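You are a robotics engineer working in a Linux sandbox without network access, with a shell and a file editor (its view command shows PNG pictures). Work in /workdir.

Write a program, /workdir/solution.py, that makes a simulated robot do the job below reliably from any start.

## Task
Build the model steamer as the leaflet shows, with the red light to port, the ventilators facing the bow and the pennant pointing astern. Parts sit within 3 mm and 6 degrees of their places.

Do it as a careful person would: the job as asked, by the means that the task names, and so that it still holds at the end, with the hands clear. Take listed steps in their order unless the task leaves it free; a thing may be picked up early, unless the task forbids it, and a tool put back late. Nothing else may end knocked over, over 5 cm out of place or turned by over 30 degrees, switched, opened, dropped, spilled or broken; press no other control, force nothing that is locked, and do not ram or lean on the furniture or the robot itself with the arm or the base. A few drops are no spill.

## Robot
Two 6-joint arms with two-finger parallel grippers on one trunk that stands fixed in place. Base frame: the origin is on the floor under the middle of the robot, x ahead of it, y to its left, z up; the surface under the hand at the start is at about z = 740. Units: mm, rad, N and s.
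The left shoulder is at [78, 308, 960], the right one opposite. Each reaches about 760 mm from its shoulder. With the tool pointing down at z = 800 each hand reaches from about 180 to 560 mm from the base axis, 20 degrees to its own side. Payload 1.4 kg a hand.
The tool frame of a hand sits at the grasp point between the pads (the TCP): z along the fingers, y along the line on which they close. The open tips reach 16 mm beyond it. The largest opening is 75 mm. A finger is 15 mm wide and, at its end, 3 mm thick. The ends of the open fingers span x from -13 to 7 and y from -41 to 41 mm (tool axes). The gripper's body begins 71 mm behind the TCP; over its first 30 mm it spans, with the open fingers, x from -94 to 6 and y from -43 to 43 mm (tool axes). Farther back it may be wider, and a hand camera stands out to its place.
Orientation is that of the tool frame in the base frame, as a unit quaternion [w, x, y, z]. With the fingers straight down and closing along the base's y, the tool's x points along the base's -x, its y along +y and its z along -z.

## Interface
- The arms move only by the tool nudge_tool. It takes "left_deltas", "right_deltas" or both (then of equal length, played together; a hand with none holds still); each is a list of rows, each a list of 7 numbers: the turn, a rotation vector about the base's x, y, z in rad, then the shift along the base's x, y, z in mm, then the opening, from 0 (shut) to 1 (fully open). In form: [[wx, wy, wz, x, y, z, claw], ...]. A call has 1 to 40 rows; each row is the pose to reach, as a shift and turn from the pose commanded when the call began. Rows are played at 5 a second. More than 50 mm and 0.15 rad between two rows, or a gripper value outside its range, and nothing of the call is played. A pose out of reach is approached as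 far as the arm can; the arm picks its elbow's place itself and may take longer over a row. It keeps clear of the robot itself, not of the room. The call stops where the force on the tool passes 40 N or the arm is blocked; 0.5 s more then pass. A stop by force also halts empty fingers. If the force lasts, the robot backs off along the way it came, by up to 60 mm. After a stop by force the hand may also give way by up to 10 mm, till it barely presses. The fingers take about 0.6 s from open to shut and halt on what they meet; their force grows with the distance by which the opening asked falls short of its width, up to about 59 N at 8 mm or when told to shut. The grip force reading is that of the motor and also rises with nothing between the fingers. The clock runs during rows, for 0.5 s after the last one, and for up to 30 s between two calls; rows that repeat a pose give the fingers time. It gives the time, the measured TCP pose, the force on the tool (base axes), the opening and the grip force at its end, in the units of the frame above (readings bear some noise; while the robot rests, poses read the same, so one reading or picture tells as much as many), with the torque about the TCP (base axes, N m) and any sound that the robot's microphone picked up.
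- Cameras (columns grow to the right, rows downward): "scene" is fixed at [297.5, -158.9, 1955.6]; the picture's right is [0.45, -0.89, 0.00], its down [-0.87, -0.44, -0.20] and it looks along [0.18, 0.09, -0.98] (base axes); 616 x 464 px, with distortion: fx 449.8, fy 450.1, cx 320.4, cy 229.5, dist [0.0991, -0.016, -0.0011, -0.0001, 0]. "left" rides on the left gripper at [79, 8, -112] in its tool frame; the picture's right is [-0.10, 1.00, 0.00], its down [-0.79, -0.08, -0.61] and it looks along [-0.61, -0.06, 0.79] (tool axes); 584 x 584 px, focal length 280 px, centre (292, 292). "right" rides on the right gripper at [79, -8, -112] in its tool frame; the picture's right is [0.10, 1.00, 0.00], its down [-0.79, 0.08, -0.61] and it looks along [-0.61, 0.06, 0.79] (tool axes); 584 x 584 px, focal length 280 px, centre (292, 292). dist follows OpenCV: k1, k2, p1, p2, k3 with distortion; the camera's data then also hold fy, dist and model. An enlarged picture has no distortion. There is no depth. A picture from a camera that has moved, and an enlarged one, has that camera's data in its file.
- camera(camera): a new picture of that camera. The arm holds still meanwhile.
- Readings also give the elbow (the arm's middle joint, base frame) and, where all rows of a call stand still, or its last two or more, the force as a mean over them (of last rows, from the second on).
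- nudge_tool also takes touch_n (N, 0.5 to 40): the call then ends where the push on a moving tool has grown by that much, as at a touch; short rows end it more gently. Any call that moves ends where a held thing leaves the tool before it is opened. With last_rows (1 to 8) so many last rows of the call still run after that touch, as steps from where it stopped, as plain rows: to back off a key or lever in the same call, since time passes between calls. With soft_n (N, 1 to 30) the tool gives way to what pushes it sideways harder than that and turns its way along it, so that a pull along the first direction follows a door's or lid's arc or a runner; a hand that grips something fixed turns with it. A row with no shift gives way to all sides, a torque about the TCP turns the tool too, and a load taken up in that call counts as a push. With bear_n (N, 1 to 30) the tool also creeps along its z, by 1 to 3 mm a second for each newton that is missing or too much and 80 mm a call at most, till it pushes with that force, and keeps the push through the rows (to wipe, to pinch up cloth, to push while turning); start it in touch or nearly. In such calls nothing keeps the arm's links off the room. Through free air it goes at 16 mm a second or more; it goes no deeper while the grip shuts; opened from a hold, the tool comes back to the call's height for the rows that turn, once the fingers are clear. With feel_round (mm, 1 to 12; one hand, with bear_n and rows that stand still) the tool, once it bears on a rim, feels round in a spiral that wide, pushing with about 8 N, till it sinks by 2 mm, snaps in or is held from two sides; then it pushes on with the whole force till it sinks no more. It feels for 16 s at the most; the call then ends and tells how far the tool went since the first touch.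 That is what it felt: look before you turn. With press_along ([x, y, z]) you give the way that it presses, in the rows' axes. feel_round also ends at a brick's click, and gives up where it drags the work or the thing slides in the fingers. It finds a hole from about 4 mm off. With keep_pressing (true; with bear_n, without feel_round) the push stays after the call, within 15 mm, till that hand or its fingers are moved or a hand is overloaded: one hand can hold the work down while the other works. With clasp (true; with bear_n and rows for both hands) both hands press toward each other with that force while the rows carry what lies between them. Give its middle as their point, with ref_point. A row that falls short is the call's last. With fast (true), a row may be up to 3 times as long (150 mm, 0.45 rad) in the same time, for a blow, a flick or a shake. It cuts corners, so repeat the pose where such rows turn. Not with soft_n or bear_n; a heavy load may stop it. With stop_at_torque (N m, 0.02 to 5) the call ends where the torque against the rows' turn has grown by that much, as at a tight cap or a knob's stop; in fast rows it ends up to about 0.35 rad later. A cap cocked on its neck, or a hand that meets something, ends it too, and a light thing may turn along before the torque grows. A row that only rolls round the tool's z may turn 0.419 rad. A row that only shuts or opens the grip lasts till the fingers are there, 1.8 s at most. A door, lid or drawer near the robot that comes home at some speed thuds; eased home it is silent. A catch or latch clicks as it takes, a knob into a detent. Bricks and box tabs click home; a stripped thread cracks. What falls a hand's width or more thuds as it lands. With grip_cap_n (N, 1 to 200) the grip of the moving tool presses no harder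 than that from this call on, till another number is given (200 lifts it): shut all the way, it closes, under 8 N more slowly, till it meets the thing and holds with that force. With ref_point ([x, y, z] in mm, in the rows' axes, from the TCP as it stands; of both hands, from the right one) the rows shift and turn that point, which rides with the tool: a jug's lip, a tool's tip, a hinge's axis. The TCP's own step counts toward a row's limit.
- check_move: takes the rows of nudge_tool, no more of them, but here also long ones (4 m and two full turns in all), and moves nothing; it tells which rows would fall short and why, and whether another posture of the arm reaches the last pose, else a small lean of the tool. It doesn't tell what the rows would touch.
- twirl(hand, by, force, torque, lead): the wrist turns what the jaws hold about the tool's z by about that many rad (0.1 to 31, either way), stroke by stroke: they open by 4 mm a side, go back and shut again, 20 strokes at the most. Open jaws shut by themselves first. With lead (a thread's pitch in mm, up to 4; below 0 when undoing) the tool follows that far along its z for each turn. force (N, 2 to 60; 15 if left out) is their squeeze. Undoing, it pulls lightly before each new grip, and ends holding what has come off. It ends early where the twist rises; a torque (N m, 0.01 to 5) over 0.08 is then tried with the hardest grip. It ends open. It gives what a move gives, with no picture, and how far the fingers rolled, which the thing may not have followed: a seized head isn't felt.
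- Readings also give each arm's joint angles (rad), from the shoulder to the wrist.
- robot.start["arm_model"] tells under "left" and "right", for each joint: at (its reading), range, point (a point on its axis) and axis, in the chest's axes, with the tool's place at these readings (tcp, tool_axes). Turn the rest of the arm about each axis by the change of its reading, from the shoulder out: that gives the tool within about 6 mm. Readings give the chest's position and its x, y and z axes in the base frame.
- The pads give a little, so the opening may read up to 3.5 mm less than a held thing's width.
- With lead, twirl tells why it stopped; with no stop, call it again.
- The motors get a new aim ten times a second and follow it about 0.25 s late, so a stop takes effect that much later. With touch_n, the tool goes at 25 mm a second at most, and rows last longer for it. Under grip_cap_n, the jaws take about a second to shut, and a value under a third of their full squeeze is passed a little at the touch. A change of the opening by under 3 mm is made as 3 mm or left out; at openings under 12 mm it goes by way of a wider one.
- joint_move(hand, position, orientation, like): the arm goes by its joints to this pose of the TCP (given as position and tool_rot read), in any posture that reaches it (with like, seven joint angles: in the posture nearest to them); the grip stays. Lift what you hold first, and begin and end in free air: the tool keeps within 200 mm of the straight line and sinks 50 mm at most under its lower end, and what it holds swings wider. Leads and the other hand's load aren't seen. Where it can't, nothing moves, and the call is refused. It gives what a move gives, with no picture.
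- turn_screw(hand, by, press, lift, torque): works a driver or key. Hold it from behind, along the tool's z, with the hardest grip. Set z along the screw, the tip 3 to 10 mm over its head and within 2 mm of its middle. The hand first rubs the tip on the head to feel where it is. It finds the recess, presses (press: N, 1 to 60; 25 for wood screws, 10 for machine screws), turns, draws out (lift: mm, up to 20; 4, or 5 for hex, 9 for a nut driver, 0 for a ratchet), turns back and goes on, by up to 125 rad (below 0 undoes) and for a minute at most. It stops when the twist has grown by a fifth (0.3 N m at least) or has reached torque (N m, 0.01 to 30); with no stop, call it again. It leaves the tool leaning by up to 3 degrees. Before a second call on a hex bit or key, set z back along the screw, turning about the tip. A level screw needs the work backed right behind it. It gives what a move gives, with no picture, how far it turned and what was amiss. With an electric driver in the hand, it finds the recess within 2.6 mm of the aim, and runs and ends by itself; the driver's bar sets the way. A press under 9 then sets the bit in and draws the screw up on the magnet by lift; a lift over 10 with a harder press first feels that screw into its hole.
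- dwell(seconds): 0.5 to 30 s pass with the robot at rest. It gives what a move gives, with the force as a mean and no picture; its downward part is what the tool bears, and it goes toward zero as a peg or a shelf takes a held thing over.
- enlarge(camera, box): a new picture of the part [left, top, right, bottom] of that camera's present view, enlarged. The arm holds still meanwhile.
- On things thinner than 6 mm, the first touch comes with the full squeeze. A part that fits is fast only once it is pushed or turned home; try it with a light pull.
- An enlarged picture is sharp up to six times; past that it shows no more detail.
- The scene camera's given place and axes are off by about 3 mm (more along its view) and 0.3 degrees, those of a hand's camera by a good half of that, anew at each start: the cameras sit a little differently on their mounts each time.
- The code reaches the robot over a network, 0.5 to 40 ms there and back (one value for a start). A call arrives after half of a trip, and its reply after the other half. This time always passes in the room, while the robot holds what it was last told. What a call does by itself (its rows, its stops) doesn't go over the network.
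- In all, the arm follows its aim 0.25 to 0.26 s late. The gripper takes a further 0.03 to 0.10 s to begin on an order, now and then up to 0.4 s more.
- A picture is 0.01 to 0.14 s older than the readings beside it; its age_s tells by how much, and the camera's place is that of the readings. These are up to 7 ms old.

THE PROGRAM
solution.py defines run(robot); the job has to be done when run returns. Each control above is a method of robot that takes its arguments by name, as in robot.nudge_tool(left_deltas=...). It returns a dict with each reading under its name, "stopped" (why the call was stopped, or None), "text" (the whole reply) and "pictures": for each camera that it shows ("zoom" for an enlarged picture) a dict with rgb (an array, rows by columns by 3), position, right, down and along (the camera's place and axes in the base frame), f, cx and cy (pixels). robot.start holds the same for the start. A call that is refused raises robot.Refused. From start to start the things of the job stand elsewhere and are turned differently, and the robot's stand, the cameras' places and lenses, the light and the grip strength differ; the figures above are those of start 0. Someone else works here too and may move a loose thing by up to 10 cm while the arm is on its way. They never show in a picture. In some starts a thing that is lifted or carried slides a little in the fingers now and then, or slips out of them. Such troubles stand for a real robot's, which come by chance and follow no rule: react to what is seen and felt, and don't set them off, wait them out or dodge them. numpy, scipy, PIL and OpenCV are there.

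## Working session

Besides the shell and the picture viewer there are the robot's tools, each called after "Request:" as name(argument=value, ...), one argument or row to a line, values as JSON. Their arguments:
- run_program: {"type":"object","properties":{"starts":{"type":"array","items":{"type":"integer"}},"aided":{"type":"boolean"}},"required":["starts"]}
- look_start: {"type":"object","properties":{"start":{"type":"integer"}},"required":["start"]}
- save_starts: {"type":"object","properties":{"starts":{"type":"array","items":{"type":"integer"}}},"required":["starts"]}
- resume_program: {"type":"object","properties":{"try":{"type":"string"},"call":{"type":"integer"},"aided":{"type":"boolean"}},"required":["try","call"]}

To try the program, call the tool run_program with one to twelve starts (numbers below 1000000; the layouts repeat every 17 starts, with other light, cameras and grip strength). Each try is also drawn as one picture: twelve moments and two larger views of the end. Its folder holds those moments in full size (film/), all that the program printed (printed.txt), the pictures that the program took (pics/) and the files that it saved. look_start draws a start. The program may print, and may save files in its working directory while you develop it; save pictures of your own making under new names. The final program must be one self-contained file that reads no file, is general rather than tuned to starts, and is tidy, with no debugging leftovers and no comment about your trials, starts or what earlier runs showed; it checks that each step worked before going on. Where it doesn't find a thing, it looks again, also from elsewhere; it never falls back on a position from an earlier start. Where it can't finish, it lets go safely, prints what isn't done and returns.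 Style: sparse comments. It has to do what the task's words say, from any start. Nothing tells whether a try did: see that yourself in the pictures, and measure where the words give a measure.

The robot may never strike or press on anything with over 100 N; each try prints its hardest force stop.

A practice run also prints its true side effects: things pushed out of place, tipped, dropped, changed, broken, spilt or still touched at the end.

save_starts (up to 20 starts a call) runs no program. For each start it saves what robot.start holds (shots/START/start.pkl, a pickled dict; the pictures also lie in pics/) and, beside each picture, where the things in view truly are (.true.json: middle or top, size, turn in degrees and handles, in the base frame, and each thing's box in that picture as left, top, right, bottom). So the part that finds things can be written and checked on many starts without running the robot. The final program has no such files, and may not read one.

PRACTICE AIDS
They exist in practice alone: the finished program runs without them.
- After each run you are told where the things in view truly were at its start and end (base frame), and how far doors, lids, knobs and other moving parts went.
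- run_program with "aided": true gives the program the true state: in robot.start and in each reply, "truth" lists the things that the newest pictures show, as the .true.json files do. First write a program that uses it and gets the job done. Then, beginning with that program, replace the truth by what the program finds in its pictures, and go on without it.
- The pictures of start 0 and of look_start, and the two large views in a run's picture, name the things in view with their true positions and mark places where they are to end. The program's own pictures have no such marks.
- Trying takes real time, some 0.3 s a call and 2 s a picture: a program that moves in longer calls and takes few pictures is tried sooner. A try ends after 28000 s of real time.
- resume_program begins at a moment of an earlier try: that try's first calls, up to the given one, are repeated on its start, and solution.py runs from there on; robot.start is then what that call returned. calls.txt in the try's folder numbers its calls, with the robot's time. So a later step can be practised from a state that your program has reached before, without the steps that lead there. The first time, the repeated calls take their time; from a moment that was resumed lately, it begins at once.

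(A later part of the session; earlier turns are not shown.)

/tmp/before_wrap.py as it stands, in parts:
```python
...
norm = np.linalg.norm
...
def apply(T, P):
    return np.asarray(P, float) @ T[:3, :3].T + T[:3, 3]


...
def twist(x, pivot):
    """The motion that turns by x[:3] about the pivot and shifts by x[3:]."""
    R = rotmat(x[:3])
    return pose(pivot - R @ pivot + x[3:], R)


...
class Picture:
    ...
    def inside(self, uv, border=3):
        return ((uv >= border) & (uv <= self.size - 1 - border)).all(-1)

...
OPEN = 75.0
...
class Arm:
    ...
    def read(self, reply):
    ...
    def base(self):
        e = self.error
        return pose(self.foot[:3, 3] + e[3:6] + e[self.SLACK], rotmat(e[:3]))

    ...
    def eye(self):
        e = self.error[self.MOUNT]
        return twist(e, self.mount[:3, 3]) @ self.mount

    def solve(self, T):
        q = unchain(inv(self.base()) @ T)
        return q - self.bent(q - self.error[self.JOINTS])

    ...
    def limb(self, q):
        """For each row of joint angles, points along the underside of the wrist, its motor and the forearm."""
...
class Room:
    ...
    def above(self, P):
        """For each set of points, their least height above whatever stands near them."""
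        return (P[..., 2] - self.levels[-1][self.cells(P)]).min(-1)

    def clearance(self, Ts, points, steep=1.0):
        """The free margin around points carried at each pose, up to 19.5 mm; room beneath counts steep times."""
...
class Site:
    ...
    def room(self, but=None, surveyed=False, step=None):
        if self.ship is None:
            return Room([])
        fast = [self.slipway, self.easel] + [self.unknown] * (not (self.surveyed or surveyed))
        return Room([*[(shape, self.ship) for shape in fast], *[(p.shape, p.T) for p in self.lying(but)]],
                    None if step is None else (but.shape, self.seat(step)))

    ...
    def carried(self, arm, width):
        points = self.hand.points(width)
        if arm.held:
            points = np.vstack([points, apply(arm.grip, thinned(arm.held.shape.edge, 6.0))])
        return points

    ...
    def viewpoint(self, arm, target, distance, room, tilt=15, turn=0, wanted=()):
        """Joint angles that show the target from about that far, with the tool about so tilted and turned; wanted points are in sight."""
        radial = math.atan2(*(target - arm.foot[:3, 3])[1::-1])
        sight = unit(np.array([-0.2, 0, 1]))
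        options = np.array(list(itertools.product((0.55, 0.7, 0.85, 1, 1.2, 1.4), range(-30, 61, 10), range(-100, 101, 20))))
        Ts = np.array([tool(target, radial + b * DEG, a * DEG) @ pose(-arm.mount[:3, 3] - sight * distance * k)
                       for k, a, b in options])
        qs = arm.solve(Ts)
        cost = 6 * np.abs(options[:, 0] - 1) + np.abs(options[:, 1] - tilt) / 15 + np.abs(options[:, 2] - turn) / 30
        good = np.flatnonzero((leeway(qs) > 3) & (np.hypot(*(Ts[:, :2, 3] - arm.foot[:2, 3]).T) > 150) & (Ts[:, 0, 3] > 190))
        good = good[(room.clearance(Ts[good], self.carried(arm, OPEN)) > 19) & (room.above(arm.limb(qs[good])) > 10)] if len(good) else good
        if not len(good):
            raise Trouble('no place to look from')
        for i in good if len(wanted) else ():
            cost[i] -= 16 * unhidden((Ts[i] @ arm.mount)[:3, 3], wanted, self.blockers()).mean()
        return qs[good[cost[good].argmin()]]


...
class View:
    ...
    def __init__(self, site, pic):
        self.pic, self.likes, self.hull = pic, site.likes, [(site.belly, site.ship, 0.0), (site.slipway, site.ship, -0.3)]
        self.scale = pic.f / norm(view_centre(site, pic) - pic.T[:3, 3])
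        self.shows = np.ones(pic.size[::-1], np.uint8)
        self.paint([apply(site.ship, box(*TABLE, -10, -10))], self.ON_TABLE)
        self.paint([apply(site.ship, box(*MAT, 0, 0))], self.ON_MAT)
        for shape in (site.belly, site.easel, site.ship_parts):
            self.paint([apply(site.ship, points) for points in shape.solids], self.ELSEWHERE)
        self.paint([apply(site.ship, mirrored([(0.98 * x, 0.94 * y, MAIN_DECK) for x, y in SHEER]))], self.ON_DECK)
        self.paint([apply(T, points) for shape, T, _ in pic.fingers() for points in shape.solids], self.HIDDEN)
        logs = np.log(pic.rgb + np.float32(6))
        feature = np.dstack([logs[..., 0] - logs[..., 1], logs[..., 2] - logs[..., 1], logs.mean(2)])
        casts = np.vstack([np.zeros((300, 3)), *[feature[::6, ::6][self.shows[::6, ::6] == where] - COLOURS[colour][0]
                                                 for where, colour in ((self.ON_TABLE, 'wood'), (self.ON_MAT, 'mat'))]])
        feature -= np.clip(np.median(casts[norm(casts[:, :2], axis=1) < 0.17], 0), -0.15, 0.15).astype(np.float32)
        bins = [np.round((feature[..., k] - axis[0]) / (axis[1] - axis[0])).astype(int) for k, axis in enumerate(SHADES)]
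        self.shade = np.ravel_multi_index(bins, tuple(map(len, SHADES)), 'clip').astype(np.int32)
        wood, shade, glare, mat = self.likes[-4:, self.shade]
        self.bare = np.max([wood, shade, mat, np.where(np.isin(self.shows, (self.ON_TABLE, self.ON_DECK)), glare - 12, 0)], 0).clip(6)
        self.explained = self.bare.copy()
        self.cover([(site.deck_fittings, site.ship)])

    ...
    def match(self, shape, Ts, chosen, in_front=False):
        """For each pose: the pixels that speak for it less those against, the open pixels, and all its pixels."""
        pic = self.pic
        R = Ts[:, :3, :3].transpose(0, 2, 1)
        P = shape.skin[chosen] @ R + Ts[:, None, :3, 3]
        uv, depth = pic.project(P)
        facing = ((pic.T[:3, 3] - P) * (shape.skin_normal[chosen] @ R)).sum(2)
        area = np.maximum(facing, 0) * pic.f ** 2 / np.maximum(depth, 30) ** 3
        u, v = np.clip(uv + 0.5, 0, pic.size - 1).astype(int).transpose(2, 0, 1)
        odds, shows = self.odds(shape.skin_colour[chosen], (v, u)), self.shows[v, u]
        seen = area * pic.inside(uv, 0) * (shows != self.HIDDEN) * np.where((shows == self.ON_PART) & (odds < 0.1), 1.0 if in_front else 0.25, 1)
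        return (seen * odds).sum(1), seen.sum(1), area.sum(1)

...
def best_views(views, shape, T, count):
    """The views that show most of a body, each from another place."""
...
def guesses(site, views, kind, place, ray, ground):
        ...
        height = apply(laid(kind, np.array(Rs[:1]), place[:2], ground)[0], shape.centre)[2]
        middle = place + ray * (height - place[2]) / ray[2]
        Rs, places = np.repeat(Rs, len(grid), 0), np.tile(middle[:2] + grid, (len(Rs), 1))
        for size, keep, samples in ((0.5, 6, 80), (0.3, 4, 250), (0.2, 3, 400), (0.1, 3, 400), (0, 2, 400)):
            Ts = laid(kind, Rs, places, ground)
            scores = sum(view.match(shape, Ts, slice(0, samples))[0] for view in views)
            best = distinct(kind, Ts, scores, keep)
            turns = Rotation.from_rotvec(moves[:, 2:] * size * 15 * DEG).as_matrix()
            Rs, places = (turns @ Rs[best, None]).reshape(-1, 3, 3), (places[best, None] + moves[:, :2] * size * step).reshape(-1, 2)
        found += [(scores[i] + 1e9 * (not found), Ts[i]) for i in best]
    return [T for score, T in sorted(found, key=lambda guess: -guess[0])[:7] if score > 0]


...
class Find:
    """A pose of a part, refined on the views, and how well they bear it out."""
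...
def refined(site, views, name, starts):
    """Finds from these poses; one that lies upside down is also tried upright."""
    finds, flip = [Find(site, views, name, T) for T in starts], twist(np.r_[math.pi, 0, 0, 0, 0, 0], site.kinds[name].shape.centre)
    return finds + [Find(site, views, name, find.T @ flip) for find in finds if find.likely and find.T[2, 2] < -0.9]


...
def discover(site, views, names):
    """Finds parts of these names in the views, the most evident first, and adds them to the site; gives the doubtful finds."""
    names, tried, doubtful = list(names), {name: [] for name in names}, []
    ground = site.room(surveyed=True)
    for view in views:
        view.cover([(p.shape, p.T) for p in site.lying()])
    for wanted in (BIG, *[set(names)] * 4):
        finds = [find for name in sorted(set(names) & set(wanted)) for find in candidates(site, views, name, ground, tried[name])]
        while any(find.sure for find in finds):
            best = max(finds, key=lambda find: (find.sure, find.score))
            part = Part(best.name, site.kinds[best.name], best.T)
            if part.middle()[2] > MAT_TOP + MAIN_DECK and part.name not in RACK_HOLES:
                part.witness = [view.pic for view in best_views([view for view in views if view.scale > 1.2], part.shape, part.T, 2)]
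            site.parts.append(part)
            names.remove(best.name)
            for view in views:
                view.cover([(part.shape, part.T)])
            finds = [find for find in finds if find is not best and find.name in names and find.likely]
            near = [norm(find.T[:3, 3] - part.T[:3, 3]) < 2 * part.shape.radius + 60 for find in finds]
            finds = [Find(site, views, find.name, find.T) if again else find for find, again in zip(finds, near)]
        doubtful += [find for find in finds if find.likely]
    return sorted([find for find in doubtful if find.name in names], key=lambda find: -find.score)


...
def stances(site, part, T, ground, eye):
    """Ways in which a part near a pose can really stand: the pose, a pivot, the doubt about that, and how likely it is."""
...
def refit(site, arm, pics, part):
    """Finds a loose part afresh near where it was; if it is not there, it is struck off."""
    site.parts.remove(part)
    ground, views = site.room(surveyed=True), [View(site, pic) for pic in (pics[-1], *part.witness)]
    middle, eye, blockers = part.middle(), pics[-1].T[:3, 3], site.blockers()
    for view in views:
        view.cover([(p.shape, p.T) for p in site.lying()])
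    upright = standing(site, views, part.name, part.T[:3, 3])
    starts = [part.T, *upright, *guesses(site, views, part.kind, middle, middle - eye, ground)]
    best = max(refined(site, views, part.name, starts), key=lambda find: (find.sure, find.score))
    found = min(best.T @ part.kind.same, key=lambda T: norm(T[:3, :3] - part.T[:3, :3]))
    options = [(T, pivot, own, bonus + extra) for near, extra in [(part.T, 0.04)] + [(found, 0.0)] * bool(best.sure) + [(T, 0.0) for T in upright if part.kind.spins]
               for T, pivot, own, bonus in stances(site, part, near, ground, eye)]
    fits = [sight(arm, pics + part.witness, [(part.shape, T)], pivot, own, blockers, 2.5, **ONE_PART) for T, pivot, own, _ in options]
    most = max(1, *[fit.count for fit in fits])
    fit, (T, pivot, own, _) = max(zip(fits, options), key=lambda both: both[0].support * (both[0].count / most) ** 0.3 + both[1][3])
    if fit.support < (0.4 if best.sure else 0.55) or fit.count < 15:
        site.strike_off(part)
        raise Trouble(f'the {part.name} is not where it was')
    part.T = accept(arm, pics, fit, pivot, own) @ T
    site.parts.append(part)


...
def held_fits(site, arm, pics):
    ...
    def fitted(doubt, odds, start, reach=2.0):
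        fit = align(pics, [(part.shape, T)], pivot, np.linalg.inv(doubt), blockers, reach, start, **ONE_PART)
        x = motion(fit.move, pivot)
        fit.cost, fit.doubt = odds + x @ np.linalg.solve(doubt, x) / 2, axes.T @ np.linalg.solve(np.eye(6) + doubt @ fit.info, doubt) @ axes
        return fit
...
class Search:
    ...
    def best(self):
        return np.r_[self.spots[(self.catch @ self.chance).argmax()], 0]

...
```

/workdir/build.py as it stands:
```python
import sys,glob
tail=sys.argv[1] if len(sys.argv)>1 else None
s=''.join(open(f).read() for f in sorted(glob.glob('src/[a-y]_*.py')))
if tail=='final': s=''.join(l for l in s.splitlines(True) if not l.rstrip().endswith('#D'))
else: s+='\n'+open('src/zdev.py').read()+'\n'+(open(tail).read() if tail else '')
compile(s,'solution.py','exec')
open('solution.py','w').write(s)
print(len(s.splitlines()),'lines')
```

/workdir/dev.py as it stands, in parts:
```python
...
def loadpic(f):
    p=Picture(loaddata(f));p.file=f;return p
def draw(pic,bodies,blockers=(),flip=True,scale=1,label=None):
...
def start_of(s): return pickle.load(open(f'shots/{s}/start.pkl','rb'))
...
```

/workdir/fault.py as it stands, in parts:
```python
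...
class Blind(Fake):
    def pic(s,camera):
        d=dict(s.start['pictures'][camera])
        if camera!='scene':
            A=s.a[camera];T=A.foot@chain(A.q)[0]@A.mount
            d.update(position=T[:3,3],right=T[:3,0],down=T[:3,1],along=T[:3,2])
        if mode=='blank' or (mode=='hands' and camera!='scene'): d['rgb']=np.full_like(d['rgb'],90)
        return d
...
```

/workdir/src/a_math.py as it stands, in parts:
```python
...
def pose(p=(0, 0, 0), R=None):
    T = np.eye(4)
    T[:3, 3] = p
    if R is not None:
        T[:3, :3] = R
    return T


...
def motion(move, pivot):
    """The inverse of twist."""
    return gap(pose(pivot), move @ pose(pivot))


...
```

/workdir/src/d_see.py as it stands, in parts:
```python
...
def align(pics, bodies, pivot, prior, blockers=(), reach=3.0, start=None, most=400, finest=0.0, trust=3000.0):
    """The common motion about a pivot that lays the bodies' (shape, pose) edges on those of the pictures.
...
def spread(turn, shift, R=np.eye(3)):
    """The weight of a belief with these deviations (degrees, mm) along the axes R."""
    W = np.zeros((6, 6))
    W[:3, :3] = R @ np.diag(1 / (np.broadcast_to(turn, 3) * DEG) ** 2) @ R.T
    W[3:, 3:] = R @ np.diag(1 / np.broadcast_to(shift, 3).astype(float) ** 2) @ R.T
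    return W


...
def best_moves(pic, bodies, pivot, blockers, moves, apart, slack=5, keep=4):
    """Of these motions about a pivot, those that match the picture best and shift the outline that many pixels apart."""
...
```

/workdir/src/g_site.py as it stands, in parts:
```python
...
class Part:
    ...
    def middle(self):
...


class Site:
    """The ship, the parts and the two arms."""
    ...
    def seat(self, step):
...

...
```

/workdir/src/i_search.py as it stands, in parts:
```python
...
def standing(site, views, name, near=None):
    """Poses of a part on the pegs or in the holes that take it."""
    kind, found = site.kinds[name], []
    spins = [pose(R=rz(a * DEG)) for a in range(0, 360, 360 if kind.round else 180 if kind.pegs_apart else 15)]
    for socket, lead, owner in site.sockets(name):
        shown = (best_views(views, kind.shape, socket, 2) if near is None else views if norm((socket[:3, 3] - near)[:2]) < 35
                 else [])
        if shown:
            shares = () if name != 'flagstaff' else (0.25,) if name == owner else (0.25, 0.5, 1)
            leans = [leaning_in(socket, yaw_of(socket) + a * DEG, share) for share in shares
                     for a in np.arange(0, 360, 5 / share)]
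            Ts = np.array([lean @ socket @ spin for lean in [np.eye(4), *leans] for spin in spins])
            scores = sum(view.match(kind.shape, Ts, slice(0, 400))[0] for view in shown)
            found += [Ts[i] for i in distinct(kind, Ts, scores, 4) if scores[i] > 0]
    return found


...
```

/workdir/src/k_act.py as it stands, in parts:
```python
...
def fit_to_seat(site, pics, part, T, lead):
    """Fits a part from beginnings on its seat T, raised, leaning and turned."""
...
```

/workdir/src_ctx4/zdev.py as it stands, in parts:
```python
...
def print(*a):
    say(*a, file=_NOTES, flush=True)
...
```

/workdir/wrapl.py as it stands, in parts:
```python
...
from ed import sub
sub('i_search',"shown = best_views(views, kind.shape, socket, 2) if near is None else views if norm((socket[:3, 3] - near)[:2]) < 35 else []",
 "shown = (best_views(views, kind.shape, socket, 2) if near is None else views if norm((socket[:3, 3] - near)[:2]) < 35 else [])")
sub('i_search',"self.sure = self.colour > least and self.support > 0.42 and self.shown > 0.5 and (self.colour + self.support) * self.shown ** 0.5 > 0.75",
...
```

```bash
cd /workdir && export OMP_NUM_THREADS=1 OPENBLAS_NUM_THREADS=1 && python3 - <<'E'
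import re
def sub(f,a,b):
    p=f'src/{f}.py';s=open(p).read();pat=r'\s+'.join(map(re.escape,a.split()))
    assert len(re.findall(pat,s))==1,(f,a,len(re.findall(pat,s)))
    open(p,'w').write(re.sub(pat,lambda m:b,s))
sub('e_arm',"""return apply(self.base(), np.concatenate([np.stack([c * line[..., 0] - s * y, s * line[..., 0] + c * y, line[..., 1] - 42], -1) for y in (-22, 22)], 1))""",
"""sides = [np.stack([c * line[..., 0] - s * y, s * line[..., 0] + c * y, line[..., 1] - 42], -1) for y in (-22, 22)]
        return apply(self.base(), np.concatenate(sides, 1))""")
sub('f_hand',"+ beyond + max(0, width - 60) / 6)","+ beyond + max(0, width - 60) / 6)")
sub('g_site',"""good = good[(room.clearance(Ts[good], self.carried(arm, OPEN)) > 19) & (room.above(arm.limb(qs[good])) > 10)] if len(good) else good""",
"""if len(good):
            good = good[(room.clearance(Ts[good], self.carried(arm, OPEN)) > 19) & (room.above(arm.limb(qs[good])) > 10)]""")
sub('i_search',"""self.bare = np.max([wood, shade, mat, np.where(np.isin(self.shows, (self.ON_TABLE, self.ON_DECK)), glare - 12, 0)], 0).clip(6)""",
"""glare = np.where(np.isin(self.shows, (self.ON_TABLE, self.ON_DECK)), glare - 12, 0)
        self.bare = np.max([wood, shade, mat, glare], 0).clip(6)""")
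sub('i_search',"""seen = area * pic.inside(uv, 0) * (shows != self.HIDDEN) * np.where((shows == self.ON_PART) & (odds < 0.1), 1.0 if in_front else 0.25, 1)""",
"""uncovered = np.where((shows == self.ON_PART) & (odds < 0.1), 1.0 if in_front else 0.25, 1)
        seen = area * pic.inside(uv, 0) * (shows != self.HIDDEN) * uncovered""")
sub('i_search',"""Rs, places = (turns @ Rs[best, None]).reshape(-1, 3, 3), (places[best, None] + moves[:, :2] * size * step).reshape(-1, 2)""",
"""Rs = (turns @ Rs[best, None]).reshape(-1, 3, 3)
            places = (places[best, None] + moves[:, :2] * size * step).reshape(-1, 2)""")
sub('i_search',"""shown = (best_views(views, kind.shape, socket, 2) if near is None else views if norm((socket[:3, 3] - near)[:2]) < 35 else [])""",
"""shown = (best_views(views, kind.shape, socket, 2) if near is None
                 else views if norm((socket[:3, 3] - near)[:2]) < 35 else [])""")
sub('i_search',"""finds, flip = [Find(site, views, name, T) for T in starts], twist(np.r_[math.pi, 0, 0, 0, 0, 0], site.kinds[name].shape.centre)""",
"""finds = [Find(site, views, name, T) for T in starts]
    flip = twist(np.r_[math.pi, 0, 0, 0, 0, 0], site.kinds[name].shape.centre)""")
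sub('i_search',"""part.witness = [view.pic for view in best_views([view for view in views if view.scale > 1.2], part.shape, part.T, 2)]""",
"""close = [view for view in views if view.scale > 1.2]
                part.witness = [view.pic for view in best_views(close, part.shape, part.T, 2)]""")
sub('k_act',"""options = [(T, pivot, own, bonus + extra) for near, extra in [(part.T, 0.04)] + [(found, 0.0)] * bool(best.sure) + [(T, 0.0) for T in upright if part.kind.spins] for T, pivot, own, bonus in stances(site, part, near, ground, eye)]""",
"""nears = [(part.T, 0.04)] + [(found, 0.0)] * bool(best.sure) + [(T, 0.0) for T in upright if part.kind.spins]
    options = [(T, pivot, own, bonus + extra) for near, extra in nears
               for T, pivot, own, bonus in stances(site, part, near, ground, eye)]""")
sub('k_act',"""fit, (T, pivot, own, _) = max(zip(fits, options), key=lambda both: both[0].support * (both[0].count / most) ** 0.3 + both[1][3])""",
"""fit, (T, pivot, own, _) = max(zip(fits, options),
                                  key=lambda both: both[0].support * (both[0].count / most) ** 0.3 + both[1][3])""")
sub('k_act',"""fit.cost, fit.doubt = odds + x @ np.linalg.solve(doubt, x) / 2, axes.T @ np.linalg.solve(np.eye(6) + doubt @ fit.info, doubt) @ axes""",
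"""fit.cost = odds + x @ np.linalg.solve(doubt, x) / 2
        fit.doubt = axes.T @ np.linalg.solve(np.eye(6) + doubt @ fit.info, doubt) @ axes""")
E
python3 build.py final && python3 lint.py 1 | grep -v "^unused local"; diff <(python3 -c "import ast;print(ast.unparse(ast.parse(open('/tmp/before_wrap.py').read())))") <(python3 -c "import ast;print(ast.unparse(ast.parse(open('solution.py').read())))") | grep '^>' | grep -v '"""' | cut -c1-150; timeout 100 python3 fault.py empty; cp solution.py final_v1.py; md5sum solution.py
```

```text
2645 lines
unused ['run']
unused methods []
unused attrs set()
long lines []
>         sides = [np.stack([c * line[..., 0] - s * y, s * line[..., 0] + c * y, line[..., 1] - 42], -1) for y in (-22, 22)]
>         return apply(self.base(), np.concatenate(sides, 1))
>         is below one.
>     keep the hand far off.
>         points are in sight.
>         if len(good):
>             good = good[(room.clearance(Ts[good], self.carried(arm, OPEN)) > 19) & (room.above(arm.limb(qs[good])) > 10)]
>         glare = np.where(np.isin(self.shows, (self.ON_TABLE, self.ON_DECK)), glare - 12, 0)
>         self.bare = np.max([wood, shade, mat, glare], 0).clip(6)
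>         uncovered = np.where((shows == self.ON_PART) & (odds < 0.1), 1.0 if in_front else 0.25, 1)
>         seen = area * pic.inside(uv, 0) * (shows != self.HIDDEN) * uncovered
>             Rs = (turns @ Rs[best, None]).reshape(-1, 3, 3)
>             places = (places[best, None] + moves[:, :2] * size * step).reshape(-1, 2)
>     farther.
>     finds = [Find(site, views, name, T) for T in starts]
>     flip = twist(np.r_[math.pi, 0, 0, 0, 0, 0], site.kinds[name].shape.centre)
>     line of sight.
>                 close = [view for view in views if view.scale > 1.2]
>                 part.witness = [view.pic for view in best_views(close, part.shape, part.T, 2)]
>     corners.
>     T does.
>     nears = [(part.T, 0.04)] + [(found, 0.0)] * bool(best.sure) + [(T, 0.0) for T in upright if part.kind.spins]
>     options = [(T, pivot, own, bonus + extra) for near, extra in nears for T, pivot, own, bonus in stances(site, part, near, ground, eye)]
>         fit.cost = odds + x @ np.linalg.solve(doubt, x) / 2
>         fit.doubt = axes.T @ np.linalg.solve(np.eye(6) + doubt @ fit.info, doubt) @ axes
[]
dfe58f84413c0c61d02302a2bcd9d704  solution.py
```

Request:
run_program(
  starts=[144,145,147,149,150,151],
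  aided=false,
)

```text
start 144: the program ran to its end; ended at 1606 s after 974 calls; force stops 0; side effects: none; picture: runs/031_start144/film.png
truly, at the start (base frame, mm): long saloon middle [410.0, 305.0, 764.0], turned -90.0 degrees; boat deck middle [490.0, -260.0, 768.0], turned -90.0 degrees; wheelhouse middle [480.0, 398.0, 769.0], turned -167.0 degrees; stern cabin middle [495.0, 285.0, 761.0], turned -90.0 degrees; funnel middle [596.0, 463.0, 774.0], turned 28.0 degrees; brass binnacle middle [727.0, 329.0, 747.0], turned 164.0 degrees; capstan middle [541.0, 206.0, 759.0], turned 54.0 degrees; red side light middle [350.0, -185.0, 746.0], turned 91.0 degrees; cowl ventilator middle [618.0, -233.0, 772.0], turned -25.0 degrees; lifeboat middle [366.0, -49.0, 761.0], turned -26.0 degrees; hatch cover middle [393.0, -142.0, 758.0], turned 105.0 degrees; green side light middle [588.0, -443.0, 749.0], turned 101.0 degrees; cowl ventilator middle [581.0, -341.0, 772.0], turned 118.0 degrees; lifeboat middle [489.0, -120.0, 761.0], turned -114.0 degrees; hatch cover middle [401.0, 25.0, 758.0], turned -132.0 degrees; foremast middle [390.0, -210.0, 826.0], turned -90.0 degrees
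truly, at the end (base frame, mm): long saloon middle [630.0, 25.0, 849.0], turned 90.0 degrees; boat deck middle [630.0, 25.0, 881.0], turned -91.0 degrees; wheelhouse middle [629.0, -38.0, 887.0], turned 89.0 degrees; stern cabin middle [630.0, 198.0, 846.0], turned -90.0 degrees; funnel middle [630.0, 11.0, 917.0], turned 40.0 degrees; brass binnacle middle [629.0, -38.0, 908.0], turned -90.0 degrees; capstan middle [630.0, -158.0, 844.0], turned -174.0 degrees; red side light middle [671.0, -47.0, 877.0], turned -53.0 degrees; cowl ventilator middle [592.0, 3.0, 890.0], turned -92.0 degrees; lifeboat middle [669.0, 72.0, 879.0], turned -90.0 degrees; hatch cover middle [630.0, -88.0, 843.0], turned 90.0 degrees; green side light middle [588.0, -46.0, 877.0], turned 81.0 degrees; cowl ventilator middle [668.0, 3.0, 890.0], turned -93.0 degrees; lifeboat middle [593.0, 73.0, 879.0], turned -90.0 degrees; hatch cover middle [630.0, 138.0, 843.0], turned -90.0 degrees; foremast middle [630.0, -125.0, 889.0], turned -57.0 degrees
The steamer is built.

start 145: the program ran to its end; ended at 1366 s after 872 calls; force stops 0; side effects: none; picture: runs/031_start145/film.png
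truly, at the start (base frame, mm): long saloon middle [360.0, 305.0, 764.0], turned -90.0 degrees; boat deck middle [428.0, -348.0, 768.0], turned -96.0 degrees; wheelhouse middle [433.0, 379.0, 769.0], turned 32.0 degrees; stern cabin middle [436.0, 303.0, 761.0], turned -86.0 degrees; funnel middle [687.0, 334.0, 774.0], turned 135.0 degrees; brass binnacle middle [688.0, 303.0, 747.0], turned -47.0 degrees; capstan middle [431.0, 216.0, 759.0], turned 60.0 degrees; red side light middle [638.0, -241.0, 759.0], turned -27.0 degrees; cowl ventilator middle [582.0, -307.0, 772.0], turned -40.0 degrees; lifeboat middle [375.0, 178.0, 761.0], turned 85.0 degrees; hatch cover middle [432.0, -105.0, 758.0], turned -21.0 degrees; green side light middle [560.0, -422.0, 749.0], turned -173.0 degrees; cowl ventilator middle [564.0, -256.0, 772.0], turned 10.0 degrees; lifeboat middle [335.0, 81.0, 761.0], turned -164.0 degrees; hatch cover middle [451.0, -191.0, 758.0], turned 128.0 degrees; foremast middle [340.0, -210.0, 826.0], turned -90.0 degrees
truly, at the end (base frame, mm): long saloon middle [580.0, 25.0, 849.0], turned -90.0 degrees; boat deck middle [580.0, 25.0, 881.0], turned -90.0 degrees; wheelhouse middle [579.0, -39.0, 887.0], turned 89.0 degrees; stern cabin middle [580.0, 198.0, 846.0], turned -90.0 degrees; funnel middle [580.0, 11.0, 917.0], turned 107.0 degrees; brass binnacle middle [579.0, -39.0, 908.0], turned 14.0 degrees; capstan middle [580.0, -158.0, 844.0], turned -29.0 degrees; red side light middle [620.0, -48.0, 877.0], turned -60.0 degrees; cowl ventilator middle [618.0, 2.0, 890.0], turned -94.0 degrees; lifeboat middle [618.0, 71.0, 879.0], turned 90.0 degrees; hatch cover middle [580.0, 138.0, 843.0], turned 90.0 degrees; green side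 light middle [539.0, -47.0, 877.0], turned 140.0 degrees; cowl ventilator middle [542.0, 2.0, 890.0], turned -91.0 degrees; lifeboat middle [542.0, 72.0, 879.0], turned 90.0 degrees; hatch cover middle [580.0, -88.0, 843.0], turned -90.0 degrees; foremast middle [580.0, -125.0, 889.0], turned -8.0 degrees
The steamer is built.

start 147: the program ran to its end; ended at 1153 s after 765 calls; force stops 0; side effects: none; picture: runs/031_start147/film.png
truly, at the start (base frame, mm): long saloon middle [360.0, 305.0, 764.0], turned -90.0 degrees; boat deck middle [440.0, -260.0, 768.0], turned -90.0 degrees; wheelhouse middle [466.0, 374.0, 769.0], turned 75.0 degrees; stern cabin middle [445.0, 285.0, 761.0], turned -90.0 degrees; funnel middle [757.0, 394.0, 774.0], turned -130.0 degrees; brass binnacle middle [360.0, 201.0, 760.0], turned -91.0 degrees; capstan middle [464.0, 229.0, 759.0], turned -141.0 degrees; cowl ventilator middle [418.0, -369.0, 762.0], turned 92.0 degrees; lifeboat middle [412.0, -123.0, 761.0], turned 92.0 degrees; hatch cover middle [331.0, 137.0, 758.0], turned 70.0 degrees; green side light middle [603.0, -355.0, 759.0], turned 104.0 degrees; cowl ventilator middle [580.0, -276.0, 772.0], turned -40.0 degrees; lifeboat middle [415.0, -23.0, 761.0], turned 87.0 degrees; hatch cover middle [473.0, -47.0, 758.0], turned -78.0 degrees; foremast middle [340.0, -210.0, 826.0], turned -90.0 degrees; mainmast middle [340.0, -260.0, 822.0], turned -90.0 degrees
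truly, at the end (base frame, mm): long saloon middle [580.0, 25.0, 849.0], turned -90.0 degrees; boat deck middle [580.0, 25.0, 881.0], turned -91.0 degrees; wheelhouse middle [579.0, -38.0, 887.0], turned 88.0 degrees; stern cabin middle [580.0, 198.0, 846.0], turned -89.0 degrees; funnel middle [580.0, 11.0, 917.0], turned 160.0 degrees; brass binnacle middle [579.0, -39.0, 908.0], turned -146.0 degrees; capstan middle [580.0, -158.0, 844.0], turned 127.0 degrees; red side light middle [620.0, -48.0, 877.0], turned -143.0 degrees; cowl ventilator middle [618.0, 2.0, 890.0], turned -92.0 degrees; lifeboat middle [542.0, 72.0, 879.0], turned 89.0 degrees; hatch cover middle [580.0, 138.0, 843.0], turned 90.0 degrees; green side light middle [538.0, -47.0, 877.0], turned 54.0 degrees; cowl ventilator middle [542.0, 3.0, 890.0], turned -92.0 degrees; lifeboat middle [618.0, 72.0, 879.0], turned 90.0 degrees; hatch cover middle [580.0, -88.0, 843.0], turned -90.0 degrees; foremast middle [580.0, -125.0, 889.0], turned -33.0 degrees
The steamer is built.

start 149: the program ran to its end; ended at 1435 s after 858 calls; force stops 0; side effects: none; picture: runs/031_start149/film.png
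truly, at the start (base frame, mm): long saloon middle [353.0, 222.0, 764.0], turned -78.0 degrees; boat deck middle [440.0, -360.0, 768.0], turned -90.0 degrees; wheelhouse middle [614.0, 356.0, 759.0], turned 17.0 degrees; stern cabin middle [552.0, 198.0, 761.0], turned 160.0 degrees; funnel middle [533.0, 397.0, 774.0], turned -97.0 degrees; brass binnacle middle [386.0, -37.0, 760.0], turned -171.0 degrees; capstan middle [400.0, 72.0, 759.0], turned -153.0 degrees; red side light middle [636.0, -341.0, 759.0], turned 150.0 degrees; cowl ventilator middle [580.0, -401.0, 772.0], turned 2.0 degrees; lifeboat middle [394.0, 32.0, 761.0], turned 1.0 degrees; hatch cover middle [350.0, -173.0, 758.0], turned 25.0 degrees; green side light middle [501.0, -509.0, 749.0], turned -65.0 degrees; cowl ventilator middle [537.0, -415.0, 772.0], turned -180.0 degrees; lifeboat middle [329.0, -88.0, 761.0], turned -63.0 degrees; hatch cover middle [465.0, -172.0, 758.0], turned 168.0 degrees; foremast middle [340.0, -310.0, 826.0], turned -90.0 degrees
truly, at the end (base frame, mm): long saloon middle [580.0, -75.0, 849.0], turned -90.0 degrees; boat deck middle [580.0, -75.0, 881.0], turned -91.0 degrees; wheelhouse middle [580.0, -138.0, 887.0], turned -92.0 degrees; stern cabin middle [581.0, 98.0, 846.0], turned -90.0 degrees; funnel middle [580.0, -89.0, 917.0], turned -102.0 degrees; brass binnacle middle [580.0, -138.0, 908.0], turned -137.0 degrees; capstan middle [579.0, -258.0, 844.0], turned 86.0 degrees; red side light middle [620.0, -147.0, 877.0], turned 144.0 degrees; cowl ventilator middle [542.0, -97.0, 890.0], turned -90.0 degrees; lifeboat middle [619.0, -28.0, 879.0], turned -91.0 degrees; hatch cover middle [580.0, -188.0, 843.0], turned -90.0 degrees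; green side light middle [538.0, -146.0, 877.0], turned -110.0 degrees; cowl ventilator middle [618.0, -98.0, 890.0], turned -93.0 degrees; lifeboat middle [543.0, -27.0, 879.0], turned -91.0 degrees; hatch cover middle [580.0, 38.0, 843.0], turned 90.0 degrees; foremast middle [580.0, -225.0, 889.0], turned 72.0 degrees
The steamer is built.

start 150: the program ran to its end; ended at 1342 s after 842 calls; force stops 0; side effects: none; picture: runs/031_start150/film.png
truly, at the start (base frame, mm): long saloon middle [390.0, 260.0, 764.0], turned 13.0 degrees; boat deck middle [440.0, -310.0, 768.0], turned -90.0 degrees; wheelhouse middle [403.0, 397.0, 759.0], turned 15.0 degrees; stern cabin middle [495.0, 160.0, 761.0], turned -22.0 degrees; funnel middle [630.0, 308.0, 784.0], turned 132.0 degrees; brass binnacle middle [545.0, 231.0, 760.0], turned -141.0 degrees; capstan middle [433.0, 182.0, 759.0], turned -151.0 degrees; red side light middle [460.0, -197.0, 759.0], turned -130.0 degrees; cowl ventilator middle [537.0, -305.0, 772.0], turned 180.0 degrees; lifeboat middle [378.0, 98.0, 761.0], turned 107.0 degrees; hatch cover middle [329.0, -83.0, 758.0], turned 92.0 degrees; green side light middle [617.0, -403.0, 759.0], turned -19.0 degrees; cowl ventilator middle [514.0, -360.0, 772.0], turned -70.0 degrees; lifeboat middle [453.0, -99.0, 761.0], turned 163.0 degrees; hatch cover middle [343.0, -207.0, 758.0], turned 48.0 degrees; foremast middle [340.0, -260.0, 826.0], turned -90.0 degrees
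truly, at the end (base frame, mm): long saloon middle [580.0, -25.0, 849.0], turned 90.0 degrees; boat deck middle [580.0, -25.0, 881.0], turned -90.0 degrees; wheelhouse middle [580.0, -88.0, 887.0], turned 90.0 degrees; stern cabin middle [581.0, 148.0, 846.0], turned -90.0 degrees; funnel middle [580.0, -39.0, 917.0], turned 123.0 degrees; brass binnacle middle [581.0, -88.0, 908.0], turned 147.0 degrees; capstan middle [580.0, -208.0, 844.0], turned 120.0 degrees; red side light middle [621.0, -97.0, 877.0], turned 136.0 degrees; cowl ventilator middle [618.0, -47.0, 890.0], turned -90.0 degrees; lifeboat middle [542.0, 22.0, 879.0], turned 90.0 degrees; hatch cover middle [580.0, 88.0, 843.0], turned 90.0 degrees; green side light middle [539.0, -98.0, 877.0], turned -47.0 degrees; cowl ventilator middle [542.0, -48.0, 890.0], turned -90.0 degrees; lifeboat middle [618.0, 22.0, 879.0], turned 90.0 degrees; hatch cover middle [580.0, -138.0, 843.0], turned -90.0 degrees; foremast middle [580.0, -175.0, 889.0], turned 82.0 degrees
The steamer is built.

start 151: the program ran to its end; ended at 1295 s after 825 calls; force stops 0; side effects: none; picture: runs/031_start151/film.png
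truly, at the start (base frame, mm): long saloon middle [360.0, 305.0, 764.0], turned -90.0 degrees; boat deck middle [440.0, -260.0, 768.0], turned -90.0 degrees; wheelhouse middle [481.0, 397.0, 769.0], turned 179.0 degrees; stern cabin middle [466.0, 222.0, 761.0], turned -97.0 degrees; funnel middle [729.0, 374.0, 774.0], turned 18.0 degrees; brass binnacle middle [639.0, 315.0, 760.0], turned -132.0 degrees; capstan middle [409.0, 206.0, 759.0], turned -173.0 degrees; red side light middle [525.0, -223.0, 759.0], turned 103.0 degrees; cowl ventilator middle [548.0, -279.0, 772.0], turned -127.0 degrees; lifeboat middle [399.0, -40.0, 761.0], turned 142.0 degrees; hatch cover middle [481.0, -62.0, 758.0], turned -13.0 degrees; green side light middle [357.0, -427.0, 749.0], turned 144.0 degrees; cowl ventilator middle [544.0, -346.0, 772.0], turned 138.0 degrees; lifeboat middle [341.0, 30.0, 761.0], turned 142.0 degrees; hatch cover middle [400.0, -116.0, 758.0], turned -10.0 degrees; foremast middle [340.0, -210.0, 826.0], turned -90.0 degrees
truly, at the end (base frame, mm): long saloon middle [580.0, 25.0, 849.0], turned -90.0 degrees; boat deck middle [580.0, 25.0, 881.0], turned -90.0 degrees; wheelhouse middle [580.0, -38.0, 887.0], turned -90.0 degrees; stern cabin middle [580.0, 198.0, 846.0], turned -90.0 degrees; funnel middle [580.0, 11.0, 917.0], turned -33.0 degrees; brass binnacle middle [580.0, -38.0, 908.0], turned -134.0 degrees; capstan middle [580.0, -158.0, 844.0], turned 113.0 degrees; red side light middle [621.0, -47.0, 877.0], turned 34.0 degrees; cowl ventilator middle [542.0, 2.0, 890.0], turned -91.0 degrees; lifeboat middle [618.0, 72.0, 879.0], turned 89.0 degrees; hatch cover middle [580.0, -88.0, 843.0], turned 90.0 degrees; green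 side light middle [539.0, -47.0, 877.0], turned 93.0 degrees; cowl ventilator middle [618.0, 2.0, 890.0], turned -91.0 degrees; lifeboat middle [542.0, 72.0, 879.0], turned 89.0 degrees; hatch cover middle [580.0, 138.0, 843.0], turned 90.0 degrees; foremast middle [580.0, -125.0, 889.0], turned -19.0 degrees
The steamer is built.
```

```bash
cd /workdir && export OMP_NUM_THREADS=1 OPENBLAS_NUM_THREADS=1 && md5sum solution.py && cat > endm.py <<'E'
"offline end check from a run's own pictures: endm.py RUN..."
from dev import *
SHIP={**dict.fromkeys([0,3,6,7,13],(580,-80)),**dict.fromkeys([1,2,14],(580,-30)),**dict.fromkeys([4,5,9,10,11,15],(580,20)),8:(630,20),12:(630,20),16:(530,-130)}
site=Site(NS(start=start_of(0)));ims=[]
for run in sys.argv[1:]:
    n=int(run.split('start')[1]);site.ship=pose((*SHIP[n%17],750),rz(-90*DEG));site.parts=[]
    for k,row in enumerate(LEAFLET):
        p=Part(row[0],site.kinds[row[0]],site.seat(k));p.step=k;site.parts.append(p)
    fs=sorted(glob.glob(f'runs/{run}/pics/*.png'),key=lambda f:int(f.split('/')[-1].split('_')[0]))
    J=[json.load(open(f[:-3]+'json')) for f in fs]
    wide=[i for i,f in enumerate(fs) if f.endswith(('left.png','right.png'))]
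    stern=site.parts[17].middle()
    down=[i for i in wide if norm((np.array(J[i]['position'])-stern)[:2])<110 and 120<J[i]['position'][2]-stern[2]<290 and J[i]['along'][2]<-.7][-1]
    pics=[loadpic(fs[down]),loadpic(fs[down+1])];pv=site.parts[17].T[:3,3]+UP*22
    bodies=[(site.slipway,site.ship)]+[(site.parts[k].shape,site.parts[k].T) for k in (0,1,4,5,12,14)];bl=[(site.belly,site.ship,0.)]
    g=np.linspace(-1,1,15)*9*DEG;eye=pics[0].T[:3,3]
    starts=[motion(twist(x,eye),pv) for x in best_moves(pics[0],bodies,eye,bl,np.array(list(itertools.product(g,g,g,[0],[0],[0]))),10,keep=8)]
    fit=max([align(pics,bodies,pv,spread(5,25),bl,r,x) for x in starts for r in (5,10)],key=lambda f:f.support)
    for p in pics: p.T=inv(fit.move)@p.T
    P=site.parts[17];f=fit_to_seat(site,pics[1:],P,P.T,22);o=motion(f.move,P.T[:3,3])/(DEG,DEG,DEG,1,1,1)
    print(run,f'hull fit {fit.support:.2f}; flagstaff fit {f.support:.2f} lean {norm(o[:2]):.1f} turn {o[2]:.1f} shift {norm(o[3:]):.1f}')
    a=draw(pics[1],[(P.shape,P.T)],label=run[-3:]);row=[a]
    for i in (wide[-4],wide[-2]):
        im=cv2.imread(fs[i])[::-1,::-1][250:,:];row.append((255*(im/255.)**.8).astype('u1'))
    ims.append(np.vstack([cv2.resize(r,(330,330*r.shape[0]//r.shape[1]),interpolation=cv2.INTER_AREA) for r in row]))
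cv2.imwrite('v/m.png',np.hstack(ims))
E
python3 endm.py 031_start144 031_start145 031_start147 031_start149 031_start150 031_start151
```

```text
dfe58f84413c0c61d02302a2bcd9d704  solution.pyTraceback (most recent call last):
  File "/workdir/endm.py", line 13, in <module>
    down=[i for i in wide if norm((np.array(J[i]['position'])-stern)[:2])<110 and 120<J[i]['position'][2]-stern[2]<290 and J[i]['along'][2]<-.7][-1]
         ~~~~~~~~~~~~~~~~~~~~~~~~~~~~~~~~~~~~~~~~~~~~~~~~~~~~~~~~~~~~~~~~~~~~~~~~~~~~~~~~~~~~~~~~~~~~~~~~~~~~~~~~~~~~~~~~~~~~~~~~~~~~~~~~~~~~~~~^^^^
IndexError: list index out of range
```

View /workdir/v/m.png

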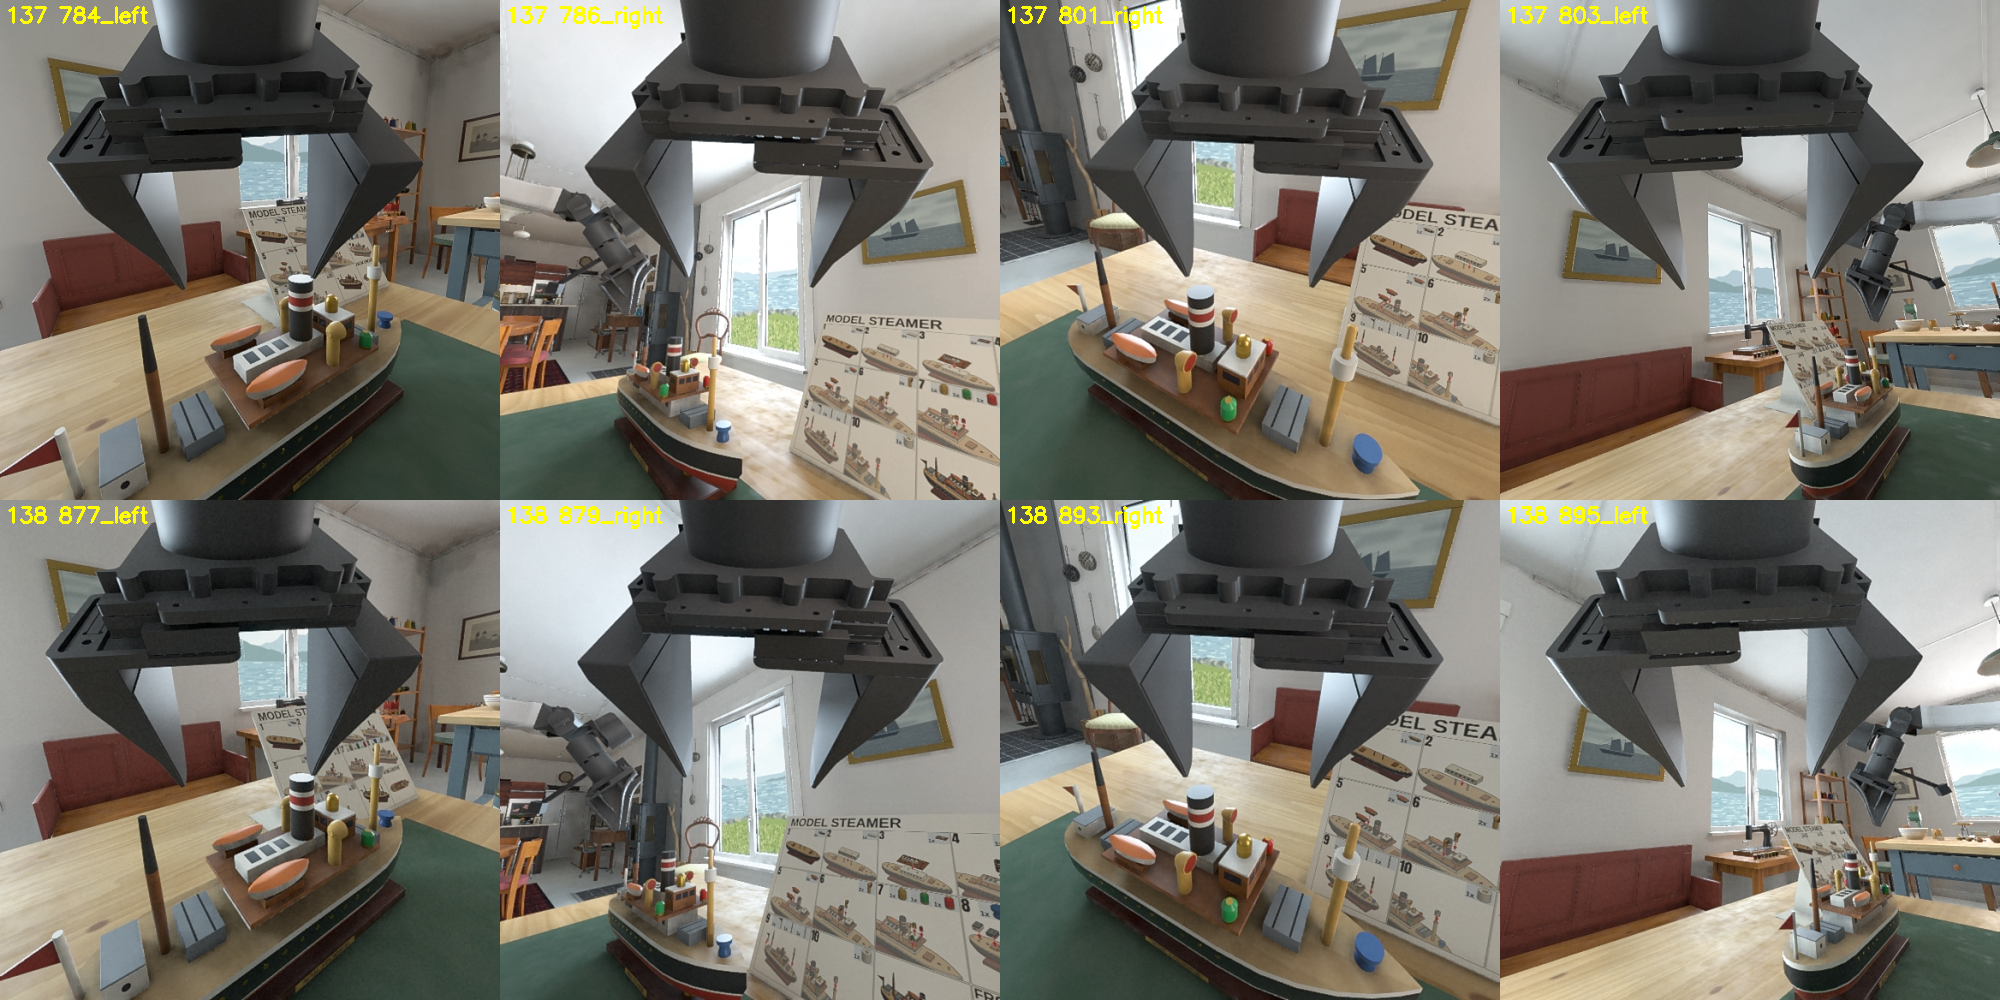

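```bash
cd /workdir && export OMP_NUM_THREADS=1 OPENBLAS_NUM_THREADS=1 && python3 - <<'E'
import glob,json,numpy as np
for run,st in (('031_start144',(630,228,852)),('031_start147',(580,228,852))):
    fs=sorted(glob.glob(f'runs/{run}/pics/*left.png'),key=lambda f:int(f.split('/')[-1].split('_')[0]))
    for f in fs[-14:]:
        j=json.load(open(f[:-3]+'json'));print(f.split('/')[-1],(np.array(j['position'])-st).round(),np.round(j['along'],2))
E
```

```text
873_left.png [-92.  46.  45.] [ 0.65 -0.75 -0.1 ]
878_left.png [-113.   70.   73.] [ 0.65 -0.75 -0.1 ]
900_left.png [-288.  289.  172.] [ 0.66 -0.71  0.25]
921_left.png [-294. -274.  -16.] [ 0.37 -0.93 -0.04]
928_left.png [-285. -310.   -6.] [ 0.37 -0.93 -0.03]
931_left.png [-149.    6.   33.] [ 0.99 -0.06  0.1 ]
936_left.png [-144.    6.   17.] [ 0.99 -0.06  0.14]
943_left.png [-145.    5.  -15.] [ 0.99 -0.06  0.14]
949_left.png [-141.   29.  161.] [ 0.91 -0.16 -0.39]
968_left.png [-292.  287.  172.] [ 0.66 -0.71  0.25]
981_left.png [-292.  287.  173.] [ 0.66 -0.71  0.25]
991_left.png [-188.  -69.  191.] [ 0.89 -0.4  -0.22]
1004_left.png [-188.  -69.  191.] [ 0.89 -0.4  -0.22]
1011_left.png [-290.  288.  172.] [ 0.66 -0.7   0.25]
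665_left.png [-241.  289.  172.] [ 0.66 -0.71  0.25]
686_left.png [-289. -260.  -31.] [ 0.33 -0.94  0.02]
694_left.png [-280. -298.  -12.] [ 0.33 -0.94  0.03]
697_left.png [-150.    6.   21.] [ 0.98 -0.04  0.18]
702_left.png [-141.   12.   12.] [ 0.96 -0.08  0.28]
706_left.png [-143.   14.   -1.] [ 0.96 -0.09  0.27]
712_left.png [-142.   12.  -33.] [ 0.96 -0.08  0.28]
718_left.png [-139.   29.  163.] [ 0.91 -0.14 -0.4 ]
723_left.png [-115.  292.   64.] [ 0.   -0.63 -0.78]
730_left.png [-108.  291.   44.] [-0.02 -0.62 -0.78]
733_left.png [-152. -181.   51.] [-0.57 -0.28 -0.77]
754_left.png [-241.  289.  173.] [ 0.66 -0.71  0.25]
776_left.png [-156.  -73.  221.] [ 0.83 -0.39 -0.4 ]
794_left.png [-240.  290.  173.] [ 0.66 -0.71  0.25]
```

```bash
cd /workdir && export OMP_NUM_THREADS=1 OPENBLAS_NUM_THREADS=1 && rm -f v/m.png && python3 - <<'E'
s=open('endm.py').read()
s=s.replace("norm((np.array(J[i]['position'])-stern)[:2])<110 and 120<J[i]['position'][2]-stern[2]<290 and J[i]['along'][2]<-.7","norm(np.array(J[i]['position'])-stern-(-135,28,165))<60")
open('endm.py','w').write(s)
E
python3 endm.py 031_start144 031_start145 031_start147 031_start149 031_start150 031_start151
```

```text
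031_start144 hull fit 0.65; flagstaff fit 0.89 lean 1.6 turn 0.2 shift 0.7
031_start145 hull fit 0.68; flagstaff fit 0.92 lean 0.9 turn -0.0 shift 0.7
031_start147 hull fit 0.66; flagstaff fit 0.85 lean 1.3 turn 3.5 shift 0.7
031_start149 hull fit 0.68; flagstaff fit 0.91 lean 0.2 turn -1.2 shift 0.5
031_start150 hull fit 0.72; flagstaff fit 0.91 lean 1.1 turn 0.6 shift 1.0
031_start151 hull fit 0.71; flagstaff fit 0.91 lean 0.4 turn -0.3 shift 0.6
```

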